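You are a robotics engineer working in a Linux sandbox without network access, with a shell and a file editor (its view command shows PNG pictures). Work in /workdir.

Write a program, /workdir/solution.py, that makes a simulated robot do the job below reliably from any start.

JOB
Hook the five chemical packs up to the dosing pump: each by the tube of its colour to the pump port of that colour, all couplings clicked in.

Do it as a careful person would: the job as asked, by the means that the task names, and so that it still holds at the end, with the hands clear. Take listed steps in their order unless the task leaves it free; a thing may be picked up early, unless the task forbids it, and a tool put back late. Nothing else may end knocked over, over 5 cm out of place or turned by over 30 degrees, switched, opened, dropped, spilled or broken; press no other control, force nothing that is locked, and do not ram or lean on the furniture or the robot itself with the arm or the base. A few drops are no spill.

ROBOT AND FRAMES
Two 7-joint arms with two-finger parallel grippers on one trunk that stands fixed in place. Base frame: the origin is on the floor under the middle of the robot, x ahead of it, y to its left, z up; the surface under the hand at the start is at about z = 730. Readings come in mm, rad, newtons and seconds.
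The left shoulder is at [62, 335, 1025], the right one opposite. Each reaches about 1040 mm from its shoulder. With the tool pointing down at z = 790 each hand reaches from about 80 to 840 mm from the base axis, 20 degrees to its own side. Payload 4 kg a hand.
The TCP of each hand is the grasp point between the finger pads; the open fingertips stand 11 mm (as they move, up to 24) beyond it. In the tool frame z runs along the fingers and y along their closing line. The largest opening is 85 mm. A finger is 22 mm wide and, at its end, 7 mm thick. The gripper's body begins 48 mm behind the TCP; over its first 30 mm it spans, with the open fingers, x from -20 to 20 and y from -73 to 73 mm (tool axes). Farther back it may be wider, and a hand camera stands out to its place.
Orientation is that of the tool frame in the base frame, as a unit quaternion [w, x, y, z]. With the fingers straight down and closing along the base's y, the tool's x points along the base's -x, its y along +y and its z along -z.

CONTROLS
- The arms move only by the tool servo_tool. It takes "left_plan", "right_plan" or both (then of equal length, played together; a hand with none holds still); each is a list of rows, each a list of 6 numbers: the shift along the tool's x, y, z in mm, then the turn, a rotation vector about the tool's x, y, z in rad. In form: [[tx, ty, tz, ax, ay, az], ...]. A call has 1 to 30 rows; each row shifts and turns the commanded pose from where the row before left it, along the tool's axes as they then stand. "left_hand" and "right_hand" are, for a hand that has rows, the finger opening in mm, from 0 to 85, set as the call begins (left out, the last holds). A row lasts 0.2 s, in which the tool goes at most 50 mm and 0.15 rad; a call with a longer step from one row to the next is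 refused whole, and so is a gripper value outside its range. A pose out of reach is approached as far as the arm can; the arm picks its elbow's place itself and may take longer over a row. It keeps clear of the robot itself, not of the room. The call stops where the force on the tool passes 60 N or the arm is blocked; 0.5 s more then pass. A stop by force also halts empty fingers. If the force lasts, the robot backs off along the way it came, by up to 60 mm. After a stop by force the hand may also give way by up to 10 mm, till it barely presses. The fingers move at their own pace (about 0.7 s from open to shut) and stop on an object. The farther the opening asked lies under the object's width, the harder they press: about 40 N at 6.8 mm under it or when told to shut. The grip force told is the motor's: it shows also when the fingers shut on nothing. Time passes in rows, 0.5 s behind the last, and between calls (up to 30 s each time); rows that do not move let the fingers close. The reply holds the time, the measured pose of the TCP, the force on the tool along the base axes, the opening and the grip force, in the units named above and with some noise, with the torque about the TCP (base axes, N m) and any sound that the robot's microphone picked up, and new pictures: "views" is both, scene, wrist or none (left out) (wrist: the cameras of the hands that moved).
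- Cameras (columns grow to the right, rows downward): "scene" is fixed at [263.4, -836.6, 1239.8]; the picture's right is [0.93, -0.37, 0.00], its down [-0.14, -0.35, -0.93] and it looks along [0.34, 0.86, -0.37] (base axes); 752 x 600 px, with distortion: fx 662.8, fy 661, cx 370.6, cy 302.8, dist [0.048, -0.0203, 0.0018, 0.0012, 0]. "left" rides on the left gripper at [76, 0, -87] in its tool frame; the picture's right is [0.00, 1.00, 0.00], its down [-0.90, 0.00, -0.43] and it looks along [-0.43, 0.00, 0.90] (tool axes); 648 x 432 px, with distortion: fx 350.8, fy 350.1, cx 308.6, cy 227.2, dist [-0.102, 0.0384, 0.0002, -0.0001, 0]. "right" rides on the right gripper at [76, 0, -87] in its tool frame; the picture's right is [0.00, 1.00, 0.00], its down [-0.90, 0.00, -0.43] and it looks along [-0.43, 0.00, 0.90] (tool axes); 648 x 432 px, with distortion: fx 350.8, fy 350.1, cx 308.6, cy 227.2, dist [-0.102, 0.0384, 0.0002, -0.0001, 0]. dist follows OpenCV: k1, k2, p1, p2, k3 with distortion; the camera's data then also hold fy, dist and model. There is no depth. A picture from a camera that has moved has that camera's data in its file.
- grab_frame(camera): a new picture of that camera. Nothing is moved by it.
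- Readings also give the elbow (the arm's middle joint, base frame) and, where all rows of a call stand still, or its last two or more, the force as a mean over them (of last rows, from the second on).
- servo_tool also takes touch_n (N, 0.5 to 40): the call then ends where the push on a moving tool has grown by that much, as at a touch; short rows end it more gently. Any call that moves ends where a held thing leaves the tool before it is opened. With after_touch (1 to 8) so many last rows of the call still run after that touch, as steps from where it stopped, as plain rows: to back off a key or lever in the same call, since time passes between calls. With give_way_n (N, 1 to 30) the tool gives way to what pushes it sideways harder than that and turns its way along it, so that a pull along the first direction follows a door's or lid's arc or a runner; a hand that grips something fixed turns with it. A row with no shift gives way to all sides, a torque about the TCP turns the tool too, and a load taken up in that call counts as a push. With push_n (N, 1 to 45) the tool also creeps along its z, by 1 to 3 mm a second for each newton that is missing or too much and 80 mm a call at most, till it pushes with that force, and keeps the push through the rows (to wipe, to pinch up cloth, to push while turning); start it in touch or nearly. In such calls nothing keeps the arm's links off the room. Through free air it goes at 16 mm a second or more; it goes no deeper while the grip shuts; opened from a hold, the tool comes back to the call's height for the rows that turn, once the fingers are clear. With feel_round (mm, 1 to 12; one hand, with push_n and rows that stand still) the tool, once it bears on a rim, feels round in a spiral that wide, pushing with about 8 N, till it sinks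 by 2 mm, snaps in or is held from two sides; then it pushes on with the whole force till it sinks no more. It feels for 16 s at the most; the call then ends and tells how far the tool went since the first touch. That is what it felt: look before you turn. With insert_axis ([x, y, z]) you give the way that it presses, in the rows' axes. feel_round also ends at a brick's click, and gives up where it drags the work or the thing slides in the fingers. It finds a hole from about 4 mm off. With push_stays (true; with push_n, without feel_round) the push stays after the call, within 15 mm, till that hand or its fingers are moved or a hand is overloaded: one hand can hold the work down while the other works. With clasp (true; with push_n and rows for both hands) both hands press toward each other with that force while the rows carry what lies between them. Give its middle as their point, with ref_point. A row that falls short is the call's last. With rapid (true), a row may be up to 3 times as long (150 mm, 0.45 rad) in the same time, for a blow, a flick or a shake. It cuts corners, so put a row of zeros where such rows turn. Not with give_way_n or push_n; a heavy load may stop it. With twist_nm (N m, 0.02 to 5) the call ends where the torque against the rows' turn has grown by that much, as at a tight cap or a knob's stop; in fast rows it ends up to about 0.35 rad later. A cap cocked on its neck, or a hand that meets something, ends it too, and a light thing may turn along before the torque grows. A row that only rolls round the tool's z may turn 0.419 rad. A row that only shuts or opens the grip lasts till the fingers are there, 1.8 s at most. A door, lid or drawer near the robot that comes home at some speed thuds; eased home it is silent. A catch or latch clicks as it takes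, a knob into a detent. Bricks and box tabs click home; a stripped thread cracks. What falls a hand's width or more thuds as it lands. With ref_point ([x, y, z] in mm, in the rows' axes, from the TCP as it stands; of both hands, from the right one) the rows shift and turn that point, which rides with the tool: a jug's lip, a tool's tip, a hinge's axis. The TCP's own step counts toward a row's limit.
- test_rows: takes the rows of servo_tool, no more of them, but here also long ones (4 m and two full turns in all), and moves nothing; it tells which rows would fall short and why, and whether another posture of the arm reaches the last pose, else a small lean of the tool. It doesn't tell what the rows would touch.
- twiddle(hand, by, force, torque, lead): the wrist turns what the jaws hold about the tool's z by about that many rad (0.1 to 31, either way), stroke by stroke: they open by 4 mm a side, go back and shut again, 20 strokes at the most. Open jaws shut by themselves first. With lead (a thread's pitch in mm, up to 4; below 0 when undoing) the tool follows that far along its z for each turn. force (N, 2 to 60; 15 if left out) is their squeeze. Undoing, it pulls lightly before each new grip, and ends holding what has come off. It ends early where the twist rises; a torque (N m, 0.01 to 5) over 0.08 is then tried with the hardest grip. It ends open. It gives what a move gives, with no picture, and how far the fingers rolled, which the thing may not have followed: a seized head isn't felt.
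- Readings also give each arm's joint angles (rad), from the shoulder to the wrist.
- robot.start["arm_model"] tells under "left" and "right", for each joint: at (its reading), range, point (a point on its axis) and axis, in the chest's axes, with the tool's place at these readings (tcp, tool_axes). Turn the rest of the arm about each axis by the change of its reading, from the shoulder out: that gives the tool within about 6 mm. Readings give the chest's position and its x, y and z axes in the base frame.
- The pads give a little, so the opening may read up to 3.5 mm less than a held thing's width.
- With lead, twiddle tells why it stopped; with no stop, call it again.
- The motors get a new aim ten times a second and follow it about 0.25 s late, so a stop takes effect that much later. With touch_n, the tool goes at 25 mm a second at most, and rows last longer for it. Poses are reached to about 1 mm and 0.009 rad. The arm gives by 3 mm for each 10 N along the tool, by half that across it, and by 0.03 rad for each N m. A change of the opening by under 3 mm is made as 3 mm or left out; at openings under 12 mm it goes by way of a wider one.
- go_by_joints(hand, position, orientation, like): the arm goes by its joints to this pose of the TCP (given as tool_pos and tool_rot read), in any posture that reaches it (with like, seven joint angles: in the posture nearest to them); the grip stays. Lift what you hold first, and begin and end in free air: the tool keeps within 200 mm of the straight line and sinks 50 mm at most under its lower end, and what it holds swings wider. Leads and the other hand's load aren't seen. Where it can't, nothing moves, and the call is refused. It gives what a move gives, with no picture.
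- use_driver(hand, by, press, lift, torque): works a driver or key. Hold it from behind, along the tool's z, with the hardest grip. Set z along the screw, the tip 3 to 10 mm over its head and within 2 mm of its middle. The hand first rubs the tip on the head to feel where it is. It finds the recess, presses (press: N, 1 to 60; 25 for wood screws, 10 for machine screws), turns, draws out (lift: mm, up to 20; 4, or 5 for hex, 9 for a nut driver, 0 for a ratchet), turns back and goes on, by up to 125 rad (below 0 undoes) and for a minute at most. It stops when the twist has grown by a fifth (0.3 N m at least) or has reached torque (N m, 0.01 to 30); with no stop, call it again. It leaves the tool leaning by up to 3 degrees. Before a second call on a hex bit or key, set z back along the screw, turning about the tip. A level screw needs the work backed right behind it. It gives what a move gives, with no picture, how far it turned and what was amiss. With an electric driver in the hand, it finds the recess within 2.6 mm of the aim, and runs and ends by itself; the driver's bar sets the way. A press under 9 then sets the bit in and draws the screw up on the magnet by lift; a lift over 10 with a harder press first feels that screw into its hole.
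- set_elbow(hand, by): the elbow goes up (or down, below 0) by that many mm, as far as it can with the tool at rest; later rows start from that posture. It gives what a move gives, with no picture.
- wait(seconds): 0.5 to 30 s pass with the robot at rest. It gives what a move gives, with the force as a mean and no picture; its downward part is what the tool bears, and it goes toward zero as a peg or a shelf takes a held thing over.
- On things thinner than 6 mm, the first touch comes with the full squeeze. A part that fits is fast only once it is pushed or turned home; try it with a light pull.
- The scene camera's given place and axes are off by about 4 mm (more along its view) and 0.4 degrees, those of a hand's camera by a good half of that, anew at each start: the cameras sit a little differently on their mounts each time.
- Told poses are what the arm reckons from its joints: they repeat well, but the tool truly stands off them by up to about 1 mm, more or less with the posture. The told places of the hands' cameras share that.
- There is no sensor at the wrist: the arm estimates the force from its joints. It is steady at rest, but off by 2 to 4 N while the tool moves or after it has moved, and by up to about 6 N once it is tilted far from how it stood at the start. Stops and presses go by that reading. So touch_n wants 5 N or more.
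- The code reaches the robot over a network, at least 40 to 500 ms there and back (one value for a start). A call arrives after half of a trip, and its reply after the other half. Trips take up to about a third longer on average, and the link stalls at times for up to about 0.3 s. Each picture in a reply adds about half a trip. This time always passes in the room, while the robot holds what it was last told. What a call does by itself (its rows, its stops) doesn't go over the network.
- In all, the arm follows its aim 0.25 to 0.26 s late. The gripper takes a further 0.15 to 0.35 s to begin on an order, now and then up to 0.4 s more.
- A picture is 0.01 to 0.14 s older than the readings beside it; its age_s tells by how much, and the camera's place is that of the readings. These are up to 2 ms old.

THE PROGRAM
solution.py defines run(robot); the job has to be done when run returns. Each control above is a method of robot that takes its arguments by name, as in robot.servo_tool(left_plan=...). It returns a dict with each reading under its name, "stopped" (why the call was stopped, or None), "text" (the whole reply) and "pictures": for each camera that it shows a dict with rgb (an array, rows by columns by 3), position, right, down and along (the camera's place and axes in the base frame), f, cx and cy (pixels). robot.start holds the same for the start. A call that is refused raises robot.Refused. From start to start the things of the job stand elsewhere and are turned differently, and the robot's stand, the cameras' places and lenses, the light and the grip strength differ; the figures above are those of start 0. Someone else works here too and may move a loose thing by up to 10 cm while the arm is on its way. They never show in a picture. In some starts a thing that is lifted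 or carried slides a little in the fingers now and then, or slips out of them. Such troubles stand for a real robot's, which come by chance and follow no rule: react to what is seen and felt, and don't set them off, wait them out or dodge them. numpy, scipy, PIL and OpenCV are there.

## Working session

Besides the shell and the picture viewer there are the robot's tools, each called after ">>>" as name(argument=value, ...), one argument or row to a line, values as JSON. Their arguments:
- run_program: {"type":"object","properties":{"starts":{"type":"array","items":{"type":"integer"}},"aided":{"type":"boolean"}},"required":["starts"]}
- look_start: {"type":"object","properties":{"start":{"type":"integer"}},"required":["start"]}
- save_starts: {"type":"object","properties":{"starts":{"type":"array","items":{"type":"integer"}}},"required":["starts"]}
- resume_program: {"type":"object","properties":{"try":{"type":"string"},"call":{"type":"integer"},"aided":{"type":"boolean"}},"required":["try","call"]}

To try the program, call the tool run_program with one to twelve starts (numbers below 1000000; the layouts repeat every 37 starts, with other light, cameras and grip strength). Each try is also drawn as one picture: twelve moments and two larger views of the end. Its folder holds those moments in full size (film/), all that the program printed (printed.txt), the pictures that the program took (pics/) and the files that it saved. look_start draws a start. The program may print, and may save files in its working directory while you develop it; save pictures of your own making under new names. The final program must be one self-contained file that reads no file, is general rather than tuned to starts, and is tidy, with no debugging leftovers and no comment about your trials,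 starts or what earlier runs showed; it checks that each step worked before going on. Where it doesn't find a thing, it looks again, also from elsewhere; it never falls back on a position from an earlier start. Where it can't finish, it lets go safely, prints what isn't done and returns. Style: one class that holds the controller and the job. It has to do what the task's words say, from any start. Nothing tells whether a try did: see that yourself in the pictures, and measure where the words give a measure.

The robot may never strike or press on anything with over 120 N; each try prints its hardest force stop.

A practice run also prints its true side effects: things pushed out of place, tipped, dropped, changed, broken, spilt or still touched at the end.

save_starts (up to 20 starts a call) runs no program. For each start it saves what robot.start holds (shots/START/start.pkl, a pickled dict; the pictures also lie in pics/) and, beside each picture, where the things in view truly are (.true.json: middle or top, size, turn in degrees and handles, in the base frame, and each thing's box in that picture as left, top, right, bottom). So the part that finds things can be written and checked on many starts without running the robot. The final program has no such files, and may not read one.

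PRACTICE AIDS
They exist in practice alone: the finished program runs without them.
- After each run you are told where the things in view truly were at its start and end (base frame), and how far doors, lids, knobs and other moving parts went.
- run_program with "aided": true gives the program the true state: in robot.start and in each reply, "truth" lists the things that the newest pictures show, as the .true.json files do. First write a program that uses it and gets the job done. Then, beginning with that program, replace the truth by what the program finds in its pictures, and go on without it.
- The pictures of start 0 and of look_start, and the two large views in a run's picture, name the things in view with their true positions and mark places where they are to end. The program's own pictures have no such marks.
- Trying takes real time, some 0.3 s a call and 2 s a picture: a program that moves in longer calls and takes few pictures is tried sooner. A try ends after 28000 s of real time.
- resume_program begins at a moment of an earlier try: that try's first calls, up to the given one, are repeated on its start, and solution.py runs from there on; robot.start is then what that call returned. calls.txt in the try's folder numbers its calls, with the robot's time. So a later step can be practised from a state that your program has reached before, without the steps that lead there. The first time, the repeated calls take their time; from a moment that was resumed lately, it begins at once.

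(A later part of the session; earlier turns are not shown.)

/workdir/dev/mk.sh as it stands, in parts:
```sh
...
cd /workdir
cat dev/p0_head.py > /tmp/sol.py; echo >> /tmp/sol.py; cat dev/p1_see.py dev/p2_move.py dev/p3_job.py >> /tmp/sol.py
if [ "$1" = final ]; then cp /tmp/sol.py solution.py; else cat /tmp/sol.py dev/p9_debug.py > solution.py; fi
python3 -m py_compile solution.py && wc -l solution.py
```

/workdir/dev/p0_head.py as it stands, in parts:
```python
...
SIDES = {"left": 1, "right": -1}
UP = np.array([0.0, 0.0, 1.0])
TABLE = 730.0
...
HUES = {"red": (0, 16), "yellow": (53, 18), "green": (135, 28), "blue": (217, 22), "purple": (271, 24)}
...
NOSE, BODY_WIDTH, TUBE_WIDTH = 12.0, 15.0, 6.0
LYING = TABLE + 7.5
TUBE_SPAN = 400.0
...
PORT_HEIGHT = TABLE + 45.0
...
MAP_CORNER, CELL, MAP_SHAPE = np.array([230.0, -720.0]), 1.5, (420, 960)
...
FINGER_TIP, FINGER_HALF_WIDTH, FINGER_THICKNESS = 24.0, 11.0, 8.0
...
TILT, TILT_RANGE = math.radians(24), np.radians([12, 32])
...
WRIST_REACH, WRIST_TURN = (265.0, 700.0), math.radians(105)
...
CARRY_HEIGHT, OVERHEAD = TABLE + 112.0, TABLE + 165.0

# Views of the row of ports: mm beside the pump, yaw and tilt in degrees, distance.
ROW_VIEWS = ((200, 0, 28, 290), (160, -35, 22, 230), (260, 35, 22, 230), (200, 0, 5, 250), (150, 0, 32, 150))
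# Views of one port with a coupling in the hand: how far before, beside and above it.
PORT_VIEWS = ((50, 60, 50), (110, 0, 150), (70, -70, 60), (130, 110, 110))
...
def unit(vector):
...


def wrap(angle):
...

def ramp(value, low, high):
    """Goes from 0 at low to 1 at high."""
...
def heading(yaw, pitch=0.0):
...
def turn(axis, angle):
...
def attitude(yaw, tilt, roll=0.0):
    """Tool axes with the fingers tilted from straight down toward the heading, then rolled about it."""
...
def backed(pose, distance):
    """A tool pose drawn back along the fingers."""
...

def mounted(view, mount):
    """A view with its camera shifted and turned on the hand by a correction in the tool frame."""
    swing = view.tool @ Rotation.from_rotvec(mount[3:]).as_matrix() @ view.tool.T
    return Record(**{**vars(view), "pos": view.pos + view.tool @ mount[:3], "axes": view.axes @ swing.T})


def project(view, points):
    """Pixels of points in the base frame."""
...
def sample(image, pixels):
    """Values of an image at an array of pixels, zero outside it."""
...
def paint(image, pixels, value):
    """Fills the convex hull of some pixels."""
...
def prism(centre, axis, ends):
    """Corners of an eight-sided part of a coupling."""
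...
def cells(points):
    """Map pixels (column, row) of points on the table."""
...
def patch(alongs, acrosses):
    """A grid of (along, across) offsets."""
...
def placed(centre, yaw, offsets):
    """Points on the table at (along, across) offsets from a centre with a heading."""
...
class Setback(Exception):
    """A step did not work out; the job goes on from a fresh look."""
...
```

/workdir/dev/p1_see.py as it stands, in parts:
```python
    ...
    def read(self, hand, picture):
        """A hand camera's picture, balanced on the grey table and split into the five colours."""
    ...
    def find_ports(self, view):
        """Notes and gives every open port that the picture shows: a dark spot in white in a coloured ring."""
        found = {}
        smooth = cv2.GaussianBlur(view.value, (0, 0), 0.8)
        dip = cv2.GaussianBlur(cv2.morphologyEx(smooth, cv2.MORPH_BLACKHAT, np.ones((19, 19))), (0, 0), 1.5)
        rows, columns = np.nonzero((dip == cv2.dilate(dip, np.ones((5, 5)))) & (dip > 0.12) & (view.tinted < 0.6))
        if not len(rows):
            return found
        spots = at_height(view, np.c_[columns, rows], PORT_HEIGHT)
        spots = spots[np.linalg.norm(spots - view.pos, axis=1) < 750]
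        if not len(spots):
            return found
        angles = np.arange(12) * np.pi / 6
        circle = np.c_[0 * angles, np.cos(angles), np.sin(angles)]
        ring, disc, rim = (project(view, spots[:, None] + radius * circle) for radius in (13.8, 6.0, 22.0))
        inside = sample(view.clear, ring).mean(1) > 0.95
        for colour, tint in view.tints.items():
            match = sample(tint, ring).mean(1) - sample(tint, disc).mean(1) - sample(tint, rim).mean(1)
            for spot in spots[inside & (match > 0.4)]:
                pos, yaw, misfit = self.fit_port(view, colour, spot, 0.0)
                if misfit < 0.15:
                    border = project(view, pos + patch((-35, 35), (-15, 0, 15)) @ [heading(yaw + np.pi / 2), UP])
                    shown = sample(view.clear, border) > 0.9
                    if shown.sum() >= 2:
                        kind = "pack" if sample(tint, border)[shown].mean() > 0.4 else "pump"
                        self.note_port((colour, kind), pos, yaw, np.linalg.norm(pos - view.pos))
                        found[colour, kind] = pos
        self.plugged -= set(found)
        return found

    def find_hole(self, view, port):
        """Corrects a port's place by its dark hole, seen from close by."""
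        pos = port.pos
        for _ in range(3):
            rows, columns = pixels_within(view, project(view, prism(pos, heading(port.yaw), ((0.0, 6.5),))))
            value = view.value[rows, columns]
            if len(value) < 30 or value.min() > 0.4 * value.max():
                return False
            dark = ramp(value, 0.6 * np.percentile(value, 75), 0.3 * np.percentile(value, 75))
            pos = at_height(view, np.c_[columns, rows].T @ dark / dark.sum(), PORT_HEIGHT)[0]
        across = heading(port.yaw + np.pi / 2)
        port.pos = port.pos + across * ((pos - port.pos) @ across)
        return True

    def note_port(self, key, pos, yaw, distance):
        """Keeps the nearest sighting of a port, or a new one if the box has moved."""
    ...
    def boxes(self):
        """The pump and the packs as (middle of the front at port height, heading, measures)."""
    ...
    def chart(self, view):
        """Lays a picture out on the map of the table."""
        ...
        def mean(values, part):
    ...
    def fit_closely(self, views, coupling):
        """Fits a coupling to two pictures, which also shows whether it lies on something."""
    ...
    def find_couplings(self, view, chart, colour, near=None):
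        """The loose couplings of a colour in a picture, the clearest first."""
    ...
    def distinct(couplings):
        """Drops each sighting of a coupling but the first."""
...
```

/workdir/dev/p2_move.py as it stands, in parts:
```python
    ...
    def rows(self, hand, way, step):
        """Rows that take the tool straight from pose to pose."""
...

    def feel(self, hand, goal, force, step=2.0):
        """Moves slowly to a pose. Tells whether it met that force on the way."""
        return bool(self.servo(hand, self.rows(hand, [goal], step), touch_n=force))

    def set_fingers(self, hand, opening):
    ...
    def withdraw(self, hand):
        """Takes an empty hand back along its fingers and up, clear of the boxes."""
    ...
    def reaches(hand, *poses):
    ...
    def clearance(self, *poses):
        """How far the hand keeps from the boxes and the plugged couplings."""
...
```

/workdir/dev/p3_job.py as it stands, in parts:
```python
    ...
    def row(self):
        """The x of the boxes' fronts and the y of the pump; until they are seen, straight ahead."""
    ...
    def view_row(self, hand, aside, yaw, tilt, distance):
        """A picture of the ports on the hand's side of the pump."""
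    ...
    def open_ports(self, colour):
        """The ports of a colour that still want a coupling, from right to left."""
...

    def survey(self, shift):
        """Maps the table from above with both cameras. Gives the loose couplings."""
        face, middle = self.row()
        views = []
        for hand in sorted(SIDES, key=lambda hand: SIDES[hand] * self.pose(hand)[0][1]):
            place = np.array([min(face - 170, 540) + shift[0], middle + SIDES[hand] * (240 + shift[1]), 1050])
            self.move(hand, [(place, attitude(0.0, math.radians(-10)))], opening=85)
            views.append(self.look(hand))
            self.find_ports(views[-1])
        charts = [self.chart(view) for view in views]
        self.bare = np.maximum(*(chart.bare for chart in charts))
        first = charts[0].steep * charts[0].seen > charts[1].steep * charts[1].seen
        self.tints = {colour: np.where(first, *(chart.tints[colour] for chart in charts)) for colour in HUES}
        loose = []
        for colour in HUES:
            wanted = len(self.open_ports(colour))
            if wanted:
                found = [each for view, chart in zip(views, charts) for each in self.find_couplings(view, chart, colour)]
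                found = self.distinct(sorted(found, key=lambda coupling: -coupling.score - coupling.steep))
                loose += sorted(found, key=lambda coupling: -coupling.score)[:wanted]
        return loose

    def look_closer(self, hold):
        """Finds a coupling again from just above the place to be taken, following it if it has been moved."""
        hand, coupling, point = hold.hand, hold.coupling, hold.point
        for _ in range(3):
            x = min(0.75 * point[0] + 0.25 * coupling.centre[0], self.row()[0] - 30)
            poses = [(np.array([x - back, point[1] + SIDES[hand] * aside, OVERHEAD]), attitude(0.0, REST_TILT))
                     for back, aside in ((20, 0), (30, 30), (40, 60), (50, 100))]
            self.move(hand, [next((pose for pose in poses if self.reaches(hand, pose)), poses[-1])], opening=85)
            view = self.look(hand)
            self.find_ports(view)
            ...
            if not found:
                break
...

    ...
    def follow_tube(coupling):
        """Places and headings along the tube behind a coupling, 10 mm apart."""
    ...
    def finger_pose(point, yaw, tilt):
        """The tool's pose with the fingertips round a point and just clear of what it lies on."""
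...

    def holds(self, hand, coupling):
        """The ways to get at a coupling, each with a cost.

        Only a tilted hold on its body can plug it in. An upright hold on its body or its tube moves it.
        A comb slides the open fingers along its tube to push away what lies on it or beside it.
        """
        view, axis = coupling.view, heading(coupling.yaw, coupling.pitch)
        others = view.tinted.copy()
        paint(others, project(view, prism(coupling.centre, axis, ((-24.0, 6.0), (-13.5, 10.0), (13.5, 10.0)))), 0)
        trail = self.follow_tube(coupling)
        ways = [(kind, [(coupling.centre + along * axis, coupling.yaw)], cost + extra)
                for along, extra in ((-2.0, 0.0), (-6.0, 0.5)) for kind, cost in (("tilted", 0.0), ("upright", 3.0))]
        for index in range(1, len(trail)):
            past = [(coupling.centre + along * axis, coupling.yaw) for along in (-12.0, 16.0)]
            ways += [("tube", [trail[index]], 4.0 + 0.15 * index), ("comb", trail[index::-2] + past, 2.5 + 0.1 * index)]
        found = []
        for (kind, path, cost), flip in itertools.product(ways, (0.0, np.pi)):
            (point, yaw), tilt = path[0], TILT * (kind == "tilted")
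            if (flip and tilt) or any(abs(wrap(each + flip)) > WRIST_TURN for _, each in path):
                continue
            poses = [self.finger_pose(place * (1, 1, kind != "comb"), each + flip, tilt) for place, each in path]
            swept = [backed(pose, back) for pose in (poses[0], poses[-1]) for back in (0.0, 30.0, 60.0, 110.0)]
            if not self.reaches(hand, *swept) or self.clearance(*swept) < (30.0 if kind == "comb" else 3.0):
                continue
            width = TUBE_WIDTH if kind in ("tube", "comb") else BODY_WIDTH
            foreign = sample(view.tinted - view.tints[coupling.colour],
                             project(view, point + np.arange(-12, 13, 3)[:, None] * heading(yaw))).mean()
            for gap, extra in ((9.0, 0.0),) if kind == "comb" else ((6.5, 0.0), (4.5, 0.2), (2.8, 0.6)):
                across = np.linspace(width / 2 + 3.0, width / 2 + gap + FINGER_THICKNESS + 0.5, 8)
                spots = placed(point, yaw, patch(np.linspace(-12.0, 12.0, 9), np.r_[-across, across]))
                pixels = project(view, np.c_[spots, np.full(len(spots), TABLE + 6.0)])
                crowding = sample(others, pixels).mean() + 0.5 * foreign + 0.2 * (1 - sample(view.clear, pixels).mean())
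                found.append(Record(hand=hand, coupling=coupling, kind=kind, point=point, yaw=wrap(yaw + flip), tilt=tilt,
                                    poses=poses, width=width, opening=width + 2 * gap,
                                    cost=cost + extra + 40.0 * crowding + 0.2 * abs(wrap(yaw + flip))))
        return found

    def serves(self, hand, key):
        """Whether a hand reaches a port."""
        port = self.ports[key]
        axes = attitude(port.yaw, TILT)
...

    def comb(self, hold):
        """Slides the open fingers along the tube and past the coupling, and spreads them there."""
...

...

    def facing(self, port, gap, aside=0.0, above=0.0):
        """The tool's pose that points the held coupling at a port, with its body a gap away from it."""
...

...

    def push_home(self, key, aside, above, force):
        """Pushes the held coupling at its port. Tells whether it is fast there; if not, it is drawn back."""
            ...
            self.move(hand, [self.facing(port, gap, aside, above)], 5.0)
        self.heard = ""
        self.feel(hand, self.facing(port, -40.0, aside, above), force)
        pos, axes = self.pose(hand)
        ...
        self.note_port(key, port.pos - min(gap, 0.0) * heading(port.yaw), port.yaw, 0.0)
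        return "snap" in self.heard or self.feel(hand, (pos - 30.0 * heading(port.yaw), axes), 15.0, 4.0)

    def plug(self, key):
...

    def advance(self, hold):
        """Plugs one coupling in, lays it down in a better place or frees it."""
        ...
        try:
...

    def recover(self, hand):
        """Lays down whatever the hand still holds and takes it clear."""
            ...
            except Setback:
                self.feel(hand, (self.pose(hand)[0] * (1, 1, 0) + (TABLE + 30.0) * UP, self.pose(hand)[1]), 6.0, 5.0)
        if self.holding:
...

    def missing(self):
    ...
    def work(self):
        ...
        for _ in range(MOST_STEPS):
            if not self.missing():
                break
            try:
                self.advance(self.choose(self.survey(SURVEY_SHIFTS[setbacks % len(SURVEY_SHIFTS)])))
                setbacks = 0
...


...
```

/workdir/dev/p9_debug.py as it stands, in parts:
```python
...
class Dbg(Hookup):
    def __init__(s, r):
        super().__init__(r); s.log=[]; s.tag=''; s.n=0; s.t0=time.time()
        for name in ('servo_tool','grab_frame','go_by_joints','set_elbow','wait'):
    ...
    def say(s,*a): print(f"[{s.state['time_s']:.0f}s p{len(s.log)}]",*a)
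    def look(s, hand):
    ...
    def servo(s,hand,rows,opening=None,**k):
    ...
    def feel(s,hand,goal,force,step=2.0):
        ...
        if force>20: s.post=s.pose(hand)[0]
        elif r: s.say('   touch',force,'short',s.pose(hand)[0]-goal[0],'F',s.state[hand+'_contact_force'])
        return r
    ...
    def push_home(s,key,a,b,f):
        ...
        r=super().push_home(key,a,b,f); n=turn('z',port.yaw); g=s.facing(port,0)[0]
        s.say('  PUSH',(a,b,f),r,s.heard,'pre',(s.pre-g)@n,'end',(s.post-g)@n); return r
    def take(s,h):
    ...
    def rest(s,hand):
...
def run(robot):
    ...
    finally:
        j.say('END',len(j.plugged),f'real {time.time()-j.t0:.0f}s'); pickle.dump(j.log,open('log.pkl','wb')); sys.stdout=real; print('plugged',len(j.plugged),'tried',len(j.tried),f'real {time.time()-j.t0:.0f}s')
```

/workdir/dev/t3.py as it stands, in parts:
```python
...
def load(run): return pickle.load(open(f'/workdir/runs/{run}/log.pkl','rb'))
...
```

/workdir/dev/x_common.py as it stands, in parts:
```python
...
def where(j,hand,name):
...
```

View /workdir/v/a.png

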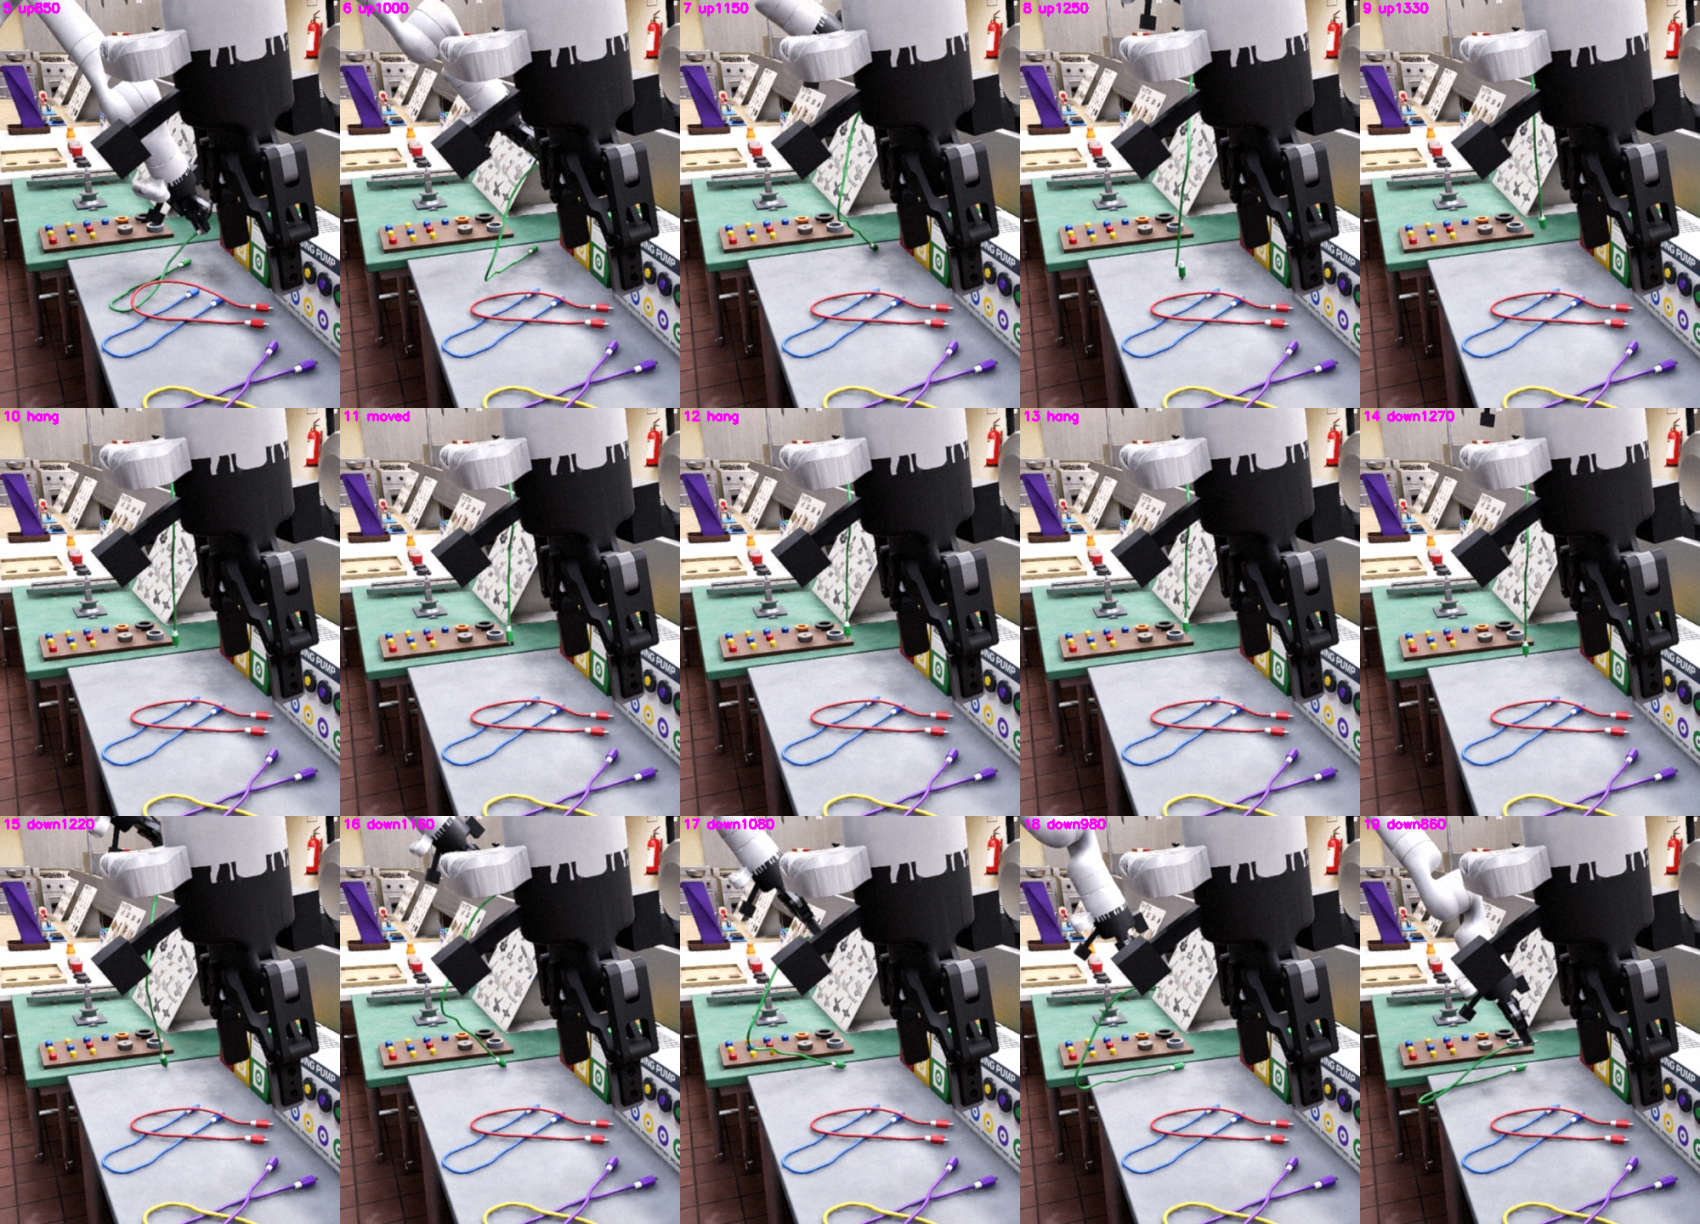

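View /workdir/v/b.png

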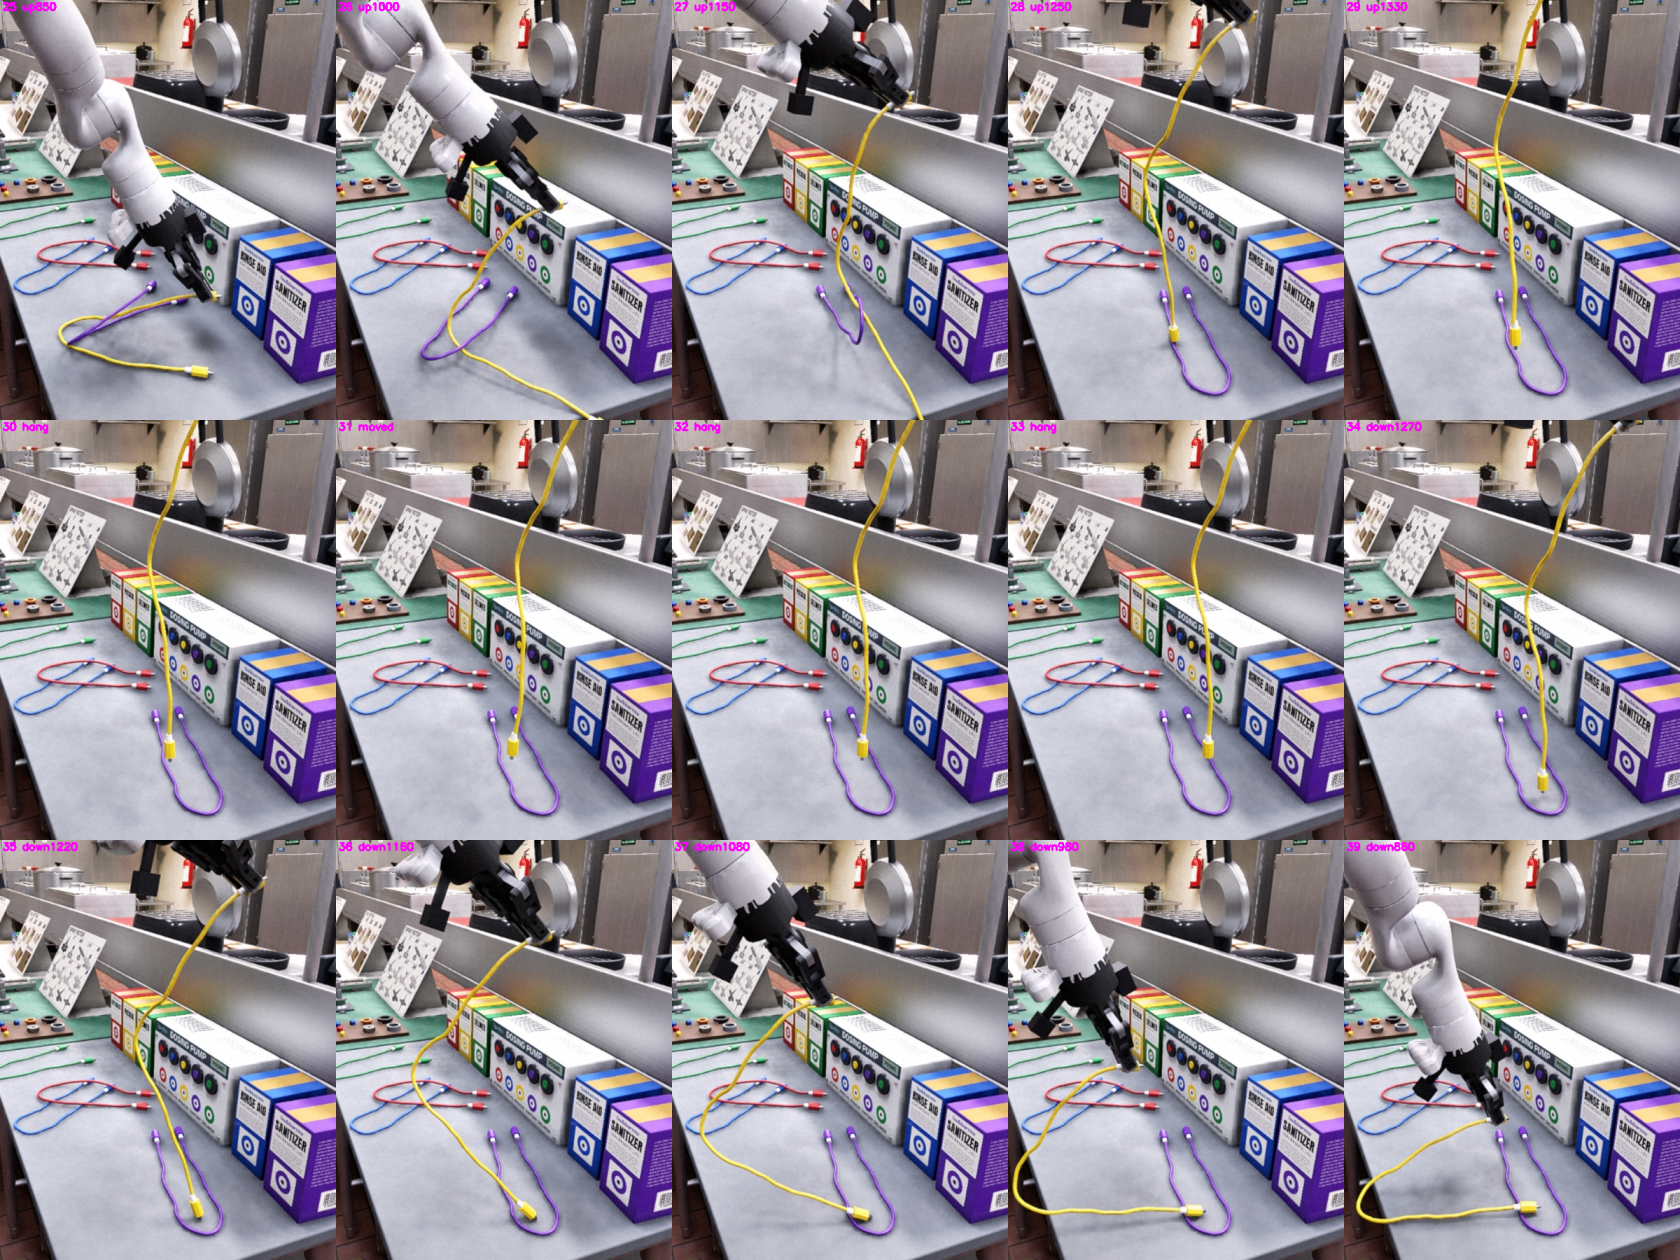

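```bash
cd /workdir/dev; cp p3_job.py p3_old.py; cp p1_see.py p1_old.py; python3 - <<'EOF'
import re
s=open('p3_job.py').read()
a=s.index('    def survey(self, shift):'); b=s.index('    def look_closer')
s=s[:a]+'''    def inspect(self):
        """Looks along the row for ports that stand open."""
        for hand in SIDES:
            self.rest(OTHER[hand])
            for stand in CHECK_VIEWS:
                self.find_ports(self.view_row(hand, *stand))

    def survey(self, shift):
        """Maps the table from above with both cameras. Gives the loose couplings."""
        face, middle = self.row()
        views = []
        for hand in sorted(SIDES, key=lambda hand: SIDES[hand] * self.pose(hand)[0][1]):
            place = np.array([face - 190 + shift[0], middle + SIDES[hand] * (240 + shift[1]), 1055])
            self.move(hand, [(place, attitude(0.0, math.radians(-3)))], opening=85)
            views.append(self.look(hand))
            self.find_ports(views[-1])
        charts = [self.chart(view) for view in views]
        self.bare = np.maximum(*(chart.bare for chart in charts))
        first = charts[0].steep * charts[0].seen > charts[1].steep * charts[1].seen
        self.tints = {colour: np.where(first, *(chart.tints[colour] for chart in charts)) for colour in HUES}
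        loose = []
        for colour in HUES:
            wanted = len(self.open_ports(colour))
            if wanted:
                found = [each for view, chart in zip(views, charts) for each in self.find_couplings(view, chart, colour)]
                found = self.distinct(sorted(found, key=lambda coupling: -coupling.score - coupling.steep))
                loose += sorted(found, key=lambda coupling: -coupling.score)[:wanted]
        return loose

'''+s[b:]
a=s.index('    def holds(self'); b=s.index('    def facing(self')
s=s[:a]+'''    def holds(self, hand, coupling):
        """The ways to get at a coupling, each with a cost.

        Only a tilted hold on its body can plug it in. An upright hold on its body or its tube moves it.
        """
        view, axis = coupling.view, heading(coupling.yaw, coupling.pitch)
        others = view.tinted.copy()
        paint(others, project(view, prism(coupling.centre, axis, ((-24.0, 6.0), (-13.5, 10.0), (13.5, 10.0)))), 0)
        trail = self.follow_tube(coupling)
        ways = [(kind, coupling.centre + along * axis, coupling.yaw, -along, cost + extra)
                for along, extra in ((-2.0, 0.0), (-6.0, 0.5)) for kind, cost in (("tilted", 0.0), ("upright", 3.0))]
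        ways += [("tube", *trail[index], 35.0 + 10.0 * index, 4.0 + 0.1 * index) for index in range(1, len(trail))]
        knots = np.array([coupling.centre + 12.0 * axis, coupling.centre - 25.0 * axis] + [point for point, _ in trail])
        lengths = np.r_[-12.0, 25.0 + 10.0 * np.arange(len(knots) - 1)]
        steps = np.arange(-12.0, lengths[-1], 2.0)
        line = project(view, np.array([np.interp(steps, lengths, values) for values in knots.T]).T)
        covered = ramp(sample(view.tinted - view.tints[coupling.colour], line), 0.3, 0.7)
        found = []
        for (kind, point, yaw, length, cost), flip in itertools.product(ways, (0.0, np.pi)):
            tilt, yaw = TILT * (kind == "tilted"), wrap(yaw + flip)
            if (flip and tilt) or abs(yaw) > WRIST_TURN:
                continue
            pose = self.finger_pose(point, yaw, tilt)
            swept = [backed(pose, back) for back in (0.0, 30.0, 60.0, 110.0)]
            if not self.reaches(hand, *swept) or self.clearance(*swept) < 3.0:
                continue
            width = TUBE_WIDTH if kind == "tube" else BODY_WIDTH
            burden = covered @ ramp(np.abs(steps - length), 65.0, 15.0)
            for gap, extra in ((6.5, 0.0), (4.5, 0.2), (2.8, 0.6)):
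                across = np.linspace(width / 2 + 3.0, width / 2 + gap + FINGER_THICKNESS + 0.5, 8)
                spots = placed(point, yaw, patch(np.linspace(-12.0, 12.0, 9), np.r_[-across, across]))
                pixels = project(view, np.c_[spots, np.full(len(spots), TABLE + 6.0)])
                crowding = sample(others, pixels).mean() + 0.2 * (1 - sample(view.clear, pixels).mean())
                found.append(Record(hand=hand, coupling=coupling, kind=kind, point=point, yaw=yaw, tilt=tilt, pose=pose,
                                    length=length, width=width, opening=width + 2 * gap,
                                    cost=cost + extra + 60.0 * crowding + 2.5 * burden + 0.2 * abs(yaw) + flip / 3))
        return found

    def serves(self, hand, key):
        """Whether a hand reaches a port."""
        port = self.ports[key]
        axes = attitude(port.yaw, TILT)
        return self.reaches(hand, *((port.pos + shift - FINGER_TIP * axes[:, 2], axes) for shift in ((10, 0, 0), (-90, 0, 50))))

    def best_hold(self, hand, coupling, key):
        """The cheapest hold, counting against each how often its kind has been tried here."""
        holds, serves = self.holds(hand, coupling), self.serves(hand, key)
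        for hold in holds:
            hold.key, hold.direct = key, hold.kind == "tilted" and serves
            hold.cost += (0.0 if serves else 3.0) + sum(
                2.5 for old in self.tried if (old.kind, old.coupling.colour) == (hold.kind, coupling.colour)
                and np.linalg.norm(old.coupling.centre - coupling.centre) < 30)
        return min(holds, key=lambda hold: hold.cost, default=None)

    def lies_under(self, lower, upper):
        """How surely one tube passes under another: it shows in a line before and behind it."""
        spots = self.grid[(self.tints[upper] > 0.6) & (cv2.blur(self.tints[lower], (15, 15)) > 0.04)]
        if not len(spots):
            return 0.0
        bridged = [sample(self.tints[lower], cells(placed(spots, yaw, patch((-gap - 8, -gap, gap, gap + 8), (0,))))).min(1)
                   for yaw in np.arange(16) * np.pi / 16 for gap in (6, 10, 15)]
        return float(ramp(ramp(np.max(bridged, 0), 0.4, 0.7).sum(), 1.0, 6.0))

    def burial(self, colour, couplings):
        """How much the tube of a colour is likely to cover some couplings once it hangs from both its ports."""
        ends = [port.pos for key, port in self.ports.items() if key[0] == colour]
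        share = np.linspace(0.0, 1.0, 41)[:, None]
        sag = np.interp(abs(share - 0.5), (0.0, 0.1, 0.47, 0.5), (215.0, 200.0, 70.0, 30.0))
        loop = ends[0] + share * (ends[-1] - ends[0]) - sag * (1, 0, 0)
        gaps = [np.linalg.norm((loop - each.centre + back * heading(each.yaw))[:, :2], axis=1).min()
                for each in couplings for back in (10.0, 90.0)]
        return float(np.exp(-(np.array(gaps) / 45.0) ** 2) @ np.tile((0.7, 0.3), len(couplings)))

    def order_costs(self, loose):
        """For each tube, the least harm to the others from here on if it is the next one."""
        tubes = {colour: [each for each in loose if each.colour == colour] for colour in HUES}
        tubes = {colour: ends for colour, ends in tubes.items() if ends}
        harm = {(first, later): 3.0 * self.burial(first, tubes[later]) + 12.0 * self.lies_under(first, later)
                for first, later in itertools.permutations(tubes, 2)}
        costs = {}
        for order in itertools.permutations(tubes):
            total = sum(harm[pair] for pair in itertools.combinations(order, 2))
            costs[order[0]] = min(total, costs.get(order[0], np.inf))
        return costs

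    def choose(self, loose):
        """The next hold: on a free coupling, sparing the other tubes, and with its own tube's bend."""
        order = self.order_costs(loose) if loose else {}
        choices = []
        for coupling, hand in itertools.product(loose, SIDES):
            keys = self.open_ports(coupling.colour)
            mates = [other for other in loose if other.colour == coupling.colour and other is not coupling]
            leftmost = any((coupling.centre - mate.centre) @ heading(coupling.yaw + np.pi / 2) > 0 for mate in mates)
            twist = {key: 1.0 * (bool(mates) and key != keys[leftmost]) for key in keys}
            key = min(keys, key=lambda key: twist[key] + 3.0 * (not self.serves(hand, key)))
            hold = self.best_hold(hand, coupling, key)
            if hold:
                hold.bend = (-1.0 if leftmost else 1.0) * bool(mates)
                cost = hold.cost + twist[key] + (8.0 + order[coupling.colour] - min(order.values()) if len(keys) > 1 else 0.0)
                cost += sum(1.5 for old in self.tried[-4:] if old.coupling.colour == coupling.colour)
                choices.append((cost - 0.001 * SIDES[hand] * (self.ports[key].pos[1] + coupling.centre[1]), hold))
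        if not choices:
            raise Setback("no loose coupling is in sight and in reach")
        return min(choices, key=lambda choice: choice[0])[1]

    def spots(self, key, spread, near):
        """Places where a coupling could lie and be taken to its port, the barest and nearest first."""
        free = cv2.GaussianBlur(np.maximum(self.bare, self.tints[key[0]]), (0, 0), spread / CELL)
        face, middle = self.row()
        spots = np.array([(face - back, middle + aside, LYING) for back in range(90, 280, 10) for aside in range(-360, 430, 10)])
        costs = -spread * 1.6 * sample(free, cells(spots)) + 0.006 * np.linalg.norm(spots - near, axis=1)
        takers = [hand for hand in SIDES if self.serves(hand, key)]
        for spot in spots[costs.argsort()]:
            pos, axes = self.finger_pose(spot, 0.0, TILT)
            poses = [backed((pos + (10, aside, 0), axes), distance) for aside in (-40, 40) for distance in (0, 110)]
            if any(self.reaches(hand, *poses) for hand in takers):
                yield spot

    def free_spot(self, hold):
        """The pose in which to lay a held coupling on bare table."""
        coupling = hold.coupling
        anchors = [self.ports[other].pos for other in self.plugged if other[0] == coupling.colour]
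        yaw = np.clip(hold.yaw - coupling.yaw, -WRIST_TURN, WRIST_TURN)
        lead = turn("z", yaw - hold.yaw) @ (hold.point - coupling.centre)
        for spot in self.spots(hold.key, 20.0, (coupling.centre + self.ports[hold.key].pos) / 2):
            pose = self.finger_pose((spot + lead) * (1, 1, 0), yaw, hold.tilt)
            if (np.linalg.norm(spot - coupling.centre) > 45.0 and self.reaches(hold.hand, pose, backed(pose, 110.0))
                    and self.clearance(pose) > 15.0 and all(np.linalg.norm(spot - anchor) < TUBE_SPAN for anchor in anchors)):
                return pose
        raise Setback("there is no free place on the table")

    def aloft(self, hold, place):
        """A pose from which the held tube hangs with its free end over a place, if one is in reach."""
        for yaw, tilt in np.radians(HANG_ATTITUDES):
            yaw *= -SIDES[hold.hand]
            lag = HANG_LAG * math.cos(tilt - hold.tilt) * heading(yaw) - HANG_BOW * hold.bend * heading(yaw + np.pi / 2)
            pose = (place + lag) * (1, 1, 0) + (HANG_HEIGHT - hold.length) * UP, attitude(yaw, tilt)
            if self.reaches(hold.hand, pose):
                return pose
        return None

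    def landing(self, hold, home):
        """The pose from which to let the free end of a tube down, given where its held end is to go."""
        key = next(key for key in self.open_ports(hold.key[0]) if key != hold.key)
        port = self.ports[key]
        side = np.sign(port.pos[1] - self.ports[hold.key].pos[1])
        for spot in self.spots(key, 28.0, port.pos - (130.0, 40.0 * side, 0.0)):
            pose = self.aloft(hold, spot)
            if pose and side * (spot - home)[1] > 70.0 and np.linalg.norm(spot - home) < TUBE_SPAN - 50.0:
                hold.spot = spot
                return pose
        raise Setback("there is no place for the tube's other end")

    # ------------------------------------------------------------------ handling

    def reach_down(self, hand, pose, leeway):
        """Lowers the open fingers to a pose, or to just above what stops them within some leeway."""
        self.move(hand, [backed(pose, 24.0)], 15.0)
        if self.feel(hand, [pose], 6.0, 4.0):
            pos, axes = self.pose(hand)
            if pos[2] - pose[0][2] > leeway:
                raise Setback("something is under the fingers")
            self.move(hand, [(pos + 1.0 * UP, axes)])

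    def take(self, hold):
        """Closes the fingers on a coupling or its tube, and notes how the coupling lies in the hand."""
        hand, coupling, pose = hold.hand, hold.coupling, hold.pose
        self.move(hand, [backed(pose, 110.0), backed(pose, 40.0)], 30.0, hold.opening)
        if hold.tilt:
            coupling = self.fit_closely([coupling.view, self.look(hand)], coupling)
            hold.point, hold.yaw = coupling.centre - hold.length * heading(coupling.yaw, coupling.pitch), coupling.yaw
            pose = self.finger_pose(hold.point, hold.yaw, np.clip(TILT + coupling.pitch, *TILT_RANGE))
        self.reach_down(hand, pose, 7.0 if hold.width == BODY_WIDTH else 3.0)
        self.holding, hold.coupling = hold, coupling
        self.set_fingers(hand, 0.0)
        self.check_grip()
        pos, axes = self.pose(hand)
        hold.centre = (coupling.centre - pos) @ axes * (1, 0, 1)
        hold.lean = math.asin(-axes[2, 0]) - coupling.pitch
        view = self.look(hand)
        between = pos + patch(range(-10, 15, 2), (-0.4 * hold.width, 0, 0.4 * hold.width)) @ axes.T[:2] + 19.0 * axes[:, 2]
        if sample(view.tinted - view.tints[coupling.colour], project(view, between)).mean() > 0.15:
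            raise Setback("another tube is between the fingers")

    def check_grip(self):
        hold = self.holding
        if not -3.5 < self.width(hold.hand) - hold.width < 1.5:
            raise Setback("the fingers do not hold what they should")

    def lift(self):
        """The way up from the table or a port to the lane in front of the boxes."""
        hold = self.holding
        pos, axes = self.pose(hold.hand)
        way = []
        if hold.kind == "tube" and pos[2] < PORT_HEIGHT:
            pos = pos + 15.0 * UP + 40.0 * unit((hold.point - hold.coupling.centre) * (1, 1, 0))
            way.append((pos, axes))
        pos = backed((pos, axes), max(0.0, CARRY_HEIGHT - pos[2]) / -axes[2, 2])[0]
        return way + [(pos, axes), (self.in_lane(pos, pos[2]), axes)]

    def in_lane(self, pos, height):
        return np.array([min(pos[0], self.row()[0] - 100.0, self.ports[self.holding.key].pos[0] - 100.0), pos[1], height])

    def hang(self, landing, home):
        """Lifts a loose tube clear of the others, lets its free end down and lays it in a bow toward a place."""
        hold = self.holding
        hand, way = hold.hand, self.lift()
        top = self.aloft(hold, way[-1][0] - (HANG_LAG, 0.0, 0.0)) or landing
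        if self.feel(hand, way + [blend(way[-1], top, 0.5)], 8.0, 10.0):
            raise Setback("the tube is caught")
        self.move(hand, [top, landing, *[landing] * 10], 25.0)
        self.check_grip()
        start, end = (landing[0] - HANG_CLEAR * UP, landing[1]), (self.in_lane(home, CARRY_HEIGHT), attitude(0.0, hold.tilt))
        way = [start]
        for share in np.linspace(0.125, 1.0, 8):
            pos = start[0] + (end[0] - start[0]) * (share, share ** 2, share) - (400.0 * share * (1 - share), 0.0, 0.0)
            poses = [(pos, blend(start, end, min(1.0, pace * share))[1]) for pace in (1.4, 1.0, 0.6)]
            way.append(next((pose for pose in poses if self.reaches(hand, pose)), poses[1]))
        self.move(hand, way, 18.0)
        self.check_grip()

    def carry(self, goal):
        """Lifts what the hand holds and brings it over the other tubes to a pose."""
        hold, way = self.holding, self.lift()
        start = way[-1][0]
        end = self.in_lane(goal[0], start[2])
        arc = (start + end) / 2 + min(120.0, 0.5 * abs(end[1] - start[1])) * UP, attitude(0.0, hold.tilt)
        if abs(end[1] - start[1]) > 100.0 and self.reaches(hold.hand, arc):
            way.append(arc)
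        self.move(hold.hand, way + [(end, goal[1]), goal], 25.0)
        self.check_grip()

    def lay_down(self, pose):
        hand = self.holding.hand
        self.carry(backed(pose, 35.0))
        self.feel(hand, [pose], 6.0, 4.0)
        self.let_go()

    def let_go(self):
        hold, self.holding = self.holding, None
        self.set_fingers(hold.hand, max(hold.width, self.width(hold.hand)) + 11.0)
        self.withdraw(hold.hand)

'''+s[b:]
s=s.replace("self.feel(hand, self.facing(port, -40.0, aside, above), force)","self.feel(hand, [self.facing(port, -40.0, aside, above)], force)")
s=s.replace("self.feel(hand, (pos - 30.0 * heading(port.yaw), axes), 15.0, 4.0)","self.feel(hand, [(pos - 30.0 * heading(port.yaw), axes)], 15.0, 4.0)")
s=s.replace("self.feel(hand, (self.pose(hand)[0] * (1, 1, 0) + (TABLE + 30.0) * UP, self.pose(hand)[1]), 6.0, 5.0)","self.feel(hand, [(self.pose(hand)[0] * (1, 1, 0) + (TABLE + 30.0) * UP, attitude(0.0, hold.tilt))], 6.0, 5.0)")
a=s.index('    def advance(self'); b=s.index('    def recover(self')
s=s[:a]+'''    def advance(self, plan):
        """Plugs one coupling in, or lays it down in a better place."""
        hand, hold = plan.hand, plan
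        self.rest(OTHER[hand])
        try:
            hold = self.best_hold(hand, self.look_closer(plan), plan.key) or plan
            if hold.cost > plan.cost + 6.0 or hold is plan:
                raise Setback("the coupling is harder to get at than it seemed")
            hold.bend = plan.bend
            spot = None if hold.direct else self.free_spot(hold)
            home = spot[0] if spot else self.ports[hold.key].pos - (60.0, 0.0, 0.0)
            landing = self.landing(hold, home) if len(self.open_ports(hold.key[0])) > 1 else None
            self.take(hold)
            if landing:
                self.hang(landing, home)
            if spot:
                self.lay_down(spot)
            else:
                self.plug(hold.key)
        except Setback:
            self.tried.append(hold)
            self.recover(hand)
            raise

'''+s[b:]
s=s.replace('''            if not self.missing():
                break
            try:
''','''            try:
                if not self.missing() or "pop" in self.heard:
                    self.heard = ""
                    self.inspect()
                if not self.missing():
                    break
''')
s=s.replace('''        self.heard = ""
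        self.feel(hand, [self.facing''','''        clicks = self.heard.count("snap")
        self.feel(hand, [self.facing''').replace('''return "snap" in self.heard or''','''return self.heard.count("snap") > clicks or''')
open('p3_job.py','w').write(s)

s=open('p2_move.py').read()
s=s.replace('''    def feel(self, hand, goal, force, step=2.0):
        """Moves slowly to a pose. Tells whether it met that force on the way."""
        return bool(self.servo(hand, self.rows(hand, [goal], step), touch_n=force))''','''    def feel(self, hand, way, force, step=2.0):
        """Moves slowly. Tells whether it met that force on the way."""
        return bool(self.servo(hand, self.rows(hand, way, step), touch_n=force))''')
open('p2_move.py','w').write(s)

s=open('p0_head.py').read()
s=s.replace('UP = np.array','OTHER = {"left": "right", "right": "left"}\nUP = np.array',1)
s=s.replace('''
# Views of the row''','''
# A tube that hangs from the fingers: their height, and how far its free end is over the table,
# behind them and toward its own bend. The hand's yaw and tilt in degrees, for ever farther places.
HANG_HEIGHT, HANG_CLEAR, HANG_LAG, HANG_BOW = TABLE + 595.0, 60.0, 92.0, 15.0
HANG_ATTITUDES = ((0, 55), (15, 62), (30, 68), (45, 72))

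# Views of the row''',1)
s=s.replace('# Views of one port','CHECK_VIEWS = ((60, 0, 25, 170), (240, 0, 25, 190), (370, 15, 25, 170))\n# Views of one port',1)
s=s.replace('''def mounted(view''','''def blend(first, last, share):
    """A pose part of the way from one to another."""
    spin = Rotation.from_matrix(first[1].T @ last[1]).as_rotvec()
    return first[0] + share * (last[0] - first[0]), first[1] @ Rotation.from_rotvec(share * spin).as_matrix()


def mounted(view''',1)
open('p0_head.py','w').write(s)

s=open('p1_see.py').read()
old=s[s.index('                if misfit < 0.15:'):s.index('        self.plugged -= set(found)')]
s=s.replace(old,'''                key = self.name_port(view, colour, pos, yaw) if misfit < 0.15 else None
                if key:
                    self.note_port(key, pos, yaw, np.linalg.norm(pos - view.pos))
                    found[key] = pos
''')
s=s.replace('''    def find_hole(self''','''    def name_port(self, view, colour, pos, yaw):
        """Which port a sighting is: a known one near it, else the pack's if the box has the ring's colour."""
        for key, port in self.ports.items():
            if key[0] == colour and np.linalg.norm(pos - port.pos) < 130.0:
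                return key
        border = project(view, pos + patch((-35, 35), (-15, 0, 15)) @ [heading(yaw + np.pi / 2), UP])
        shown = sample(view.clear, border) > 0.9
        if shown.sum() < 2:
            return None
        key = colour, "pack" if sample(view.tints[colour], border)[shown].mean() > 0.4 else "pump"
        return key if key not in self.ports or self.ports[key].distance > np.linalg.norm(pos - view.pos) + 100.0 else None

    def find_hole(self''',1)
open('p1_see.py','w').write(s)

s=open('p9_debug.py').read()
s=s.replace("s.pose(hand)[0]-goal[0],","s.pose(hand)[0]-goal[-1][0],")
a=s.index('    def comb'); b=s.index('    def push_home')
s=s[:a]+'''    def scene(s,tag):
        o=s.robot.grab_frame(camera='scene'); p=o['pictures']['scene']
        s.shots.append(dict(cam='scene',tag=f'p{len(s.log)} '+tag,pic={'jpg':cv2.imencode('.jpg',p['rgb'])[1]},truth=o.get('truth')))
    def hang(s,landing,home):
        h=s.holding; s.say(f'  hang bend {h.bend} side {np.sign(h.spot[1]-home[1])} yaw {math.degrees(math.atan2(landing[1][1,2],landing[1][0,2])):.0f} spot',h.spot); super().hang(landing,home)
    def move(s,hand,way,*a,**k):
        import inspect
        top=inspect.stack()[1].function=='hang' and way[0] is not None and len(way)>10
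        if top: s.scene('mid')
        super().move(hand,way,*a,**k)
        if top: s.scene('hang')
    def order_costs(s,loose):
        r=super().order_costs(loose); cs=list(r)
        s.say('  order',' '.join(f'{k[0]}{v:.0f}' for k,v in r.items()),'under',' '.join(f'{a[0]}<{b[0]}{s.lies_under(a,b):.1f}' for a in cs for b in cs if a!=b and s.lies_under(a,b)>0)); return r
'''+s[b:]
s=s.replace("s.log=[];","s.log=[]; s.shots=[];").replace("pickle.dump(j.log,open('log.pkl','wb'));","pickle.dump(j.log,open('log.pkl','wb')); pickle.dump(j.shots,open('shots.pkl','wb'));")
s=s.replace("r,s.heard,'pre'","r,s.heard[-4:],'pre'")
open('p9_debug.py','w').write(s)
EOF
./mk.sh; cd ..; python3 - <<'EOF'
import sys; sys.path.insert(0,'/workdir/dev')
from t3 import *
for r in range(6):
    L=load(f'015_start{r}'); t=time.time(); j,loose=survey(L,10); t1=time.time(); h=j.choose(loose); t2=time.time()
    home=j.ports[h.key].pos-(60,0,0); p=j.landing(h,home)
    print(h.hand,h.key,h.kind,h.point,round(h.cost,1),h.spot,p[0],f'{t1-t:.1f}s {t2-t1:.1f}s {time.time()-t2:.1f}')
EOF
```

```text
1109 solution.py
[75s p0] loose r(686,41,-33) r(650,-13,-34) y(634,-298,-34) y(588,-341,-36) g(615,305,34) g(651,252,35) b(582,152,32) p(665,-170,4) p(638,-100,45) missing 10
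[75s p0]   order r22 y26 g34 b38 p22 under y<p1.0 g<r1.0 b<r1.0 b<p0.2 p<y1.0
left ('red', 'pack') tilted [684.   41.9 737.8] 0.5 [640.4 166.8 737.5] [ 719.2  181.8 1323. ] 1.7s 0.3s 0.0
[75s p0] loose r(617,45,-25) r(590,-13,-25) y(622,-304,-19) y(603,-364,-17) g(564,301,11) g(574,247,14) b(540,123,-39) b(554,163,-13) p(623,-99,12) p(636,-162,12) missing 10
[75s p0]   order r26 y25 g24 b22 p21 under g<b1.0 b<g1.0
right ('purple', 'pack') tilted [ 633.7 -162.   737.5] 0.0 [491.5 -58.3 737.5] [ 570.4  -73.3 1323. ] 1.4s 0.4s 0.0
[82s p0] loose r(506,-181,-28) r(539,-125,-30) y(477,-373,19) y(457,-313,20) g(563,198,-7) b(510,26,-13) b(524,88,-13) p(534,-236,19) p(544,-310,11) missing 10
[82s p0]   order r22 y13 g19 b15 p16 under r<y1.0 y<p0.1
right ('yellow', 'pump') tilted [ 475.5 -373.7  737.6] 0.1 [536.4 -34.3 737.5] [ 615.3  -49.3 1323. ] 1.7s 0.3s 0.0
[76s p0] loose r(610,39,-26) r(581,-18,-27) y(601,-296,-21) y(580,-356,-19) g(603,243,-22) g(628,302,-22) b(534,74,-25) b(561,131,-26) p(585,-182,-15) p(602,-120,-15) missing 10
[76s p0]   order r11 y16 g16 b14 p11 under b<r0.2
right ('purple', 'pack') tilted [ 582.8 -181.3  737.5] 0.1 [ 578.  -206.7  737.5] [ 656.9 -221.7 1323. ] 1.8s 0.3s 0.0
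[80s p0] loose r(626,-143,-38) r(650,-95,-12) y(558,-249,13) y(573,-311,14) g(658,200,-28) g(689,256,-31) b(643,53,35) b(622,111,34) p(670,-247,-30) p(637,-302,-29) missing 10
[80s p0]   order r37 y31 g34 b35 p29 under r<y1.0 r<b1.0 y<p0.4 b<r1.0 b<p0.2
right ('purple', 'pack') tilted [ 635.7 -301.3  737.5] 0.1 [ 629.3 -374.1  737.5] [ 708.2 -389.1 1323. ] 2.8s 0.4s 0.0
[67s p0] loose r(612,-79,-15) r(630,-18,-15) y(530,-262,9) y(540,-325,9) g(571,309,9) g(581,246,9) b(536,78,8) b(523,140,11) p(618,-189,2) p(616,-125,2) missing 10
[67s p0]   order r35 y17 g17 b14 p15 under r<y1.0 r<b1.0
right ('blue', 'pack') tilted [534.2  77.6 737.5] 0.0 [588.2  77.1 737.5] [ 662.2   81.4 1323. ] 2.0s 0.4s 0.0
```

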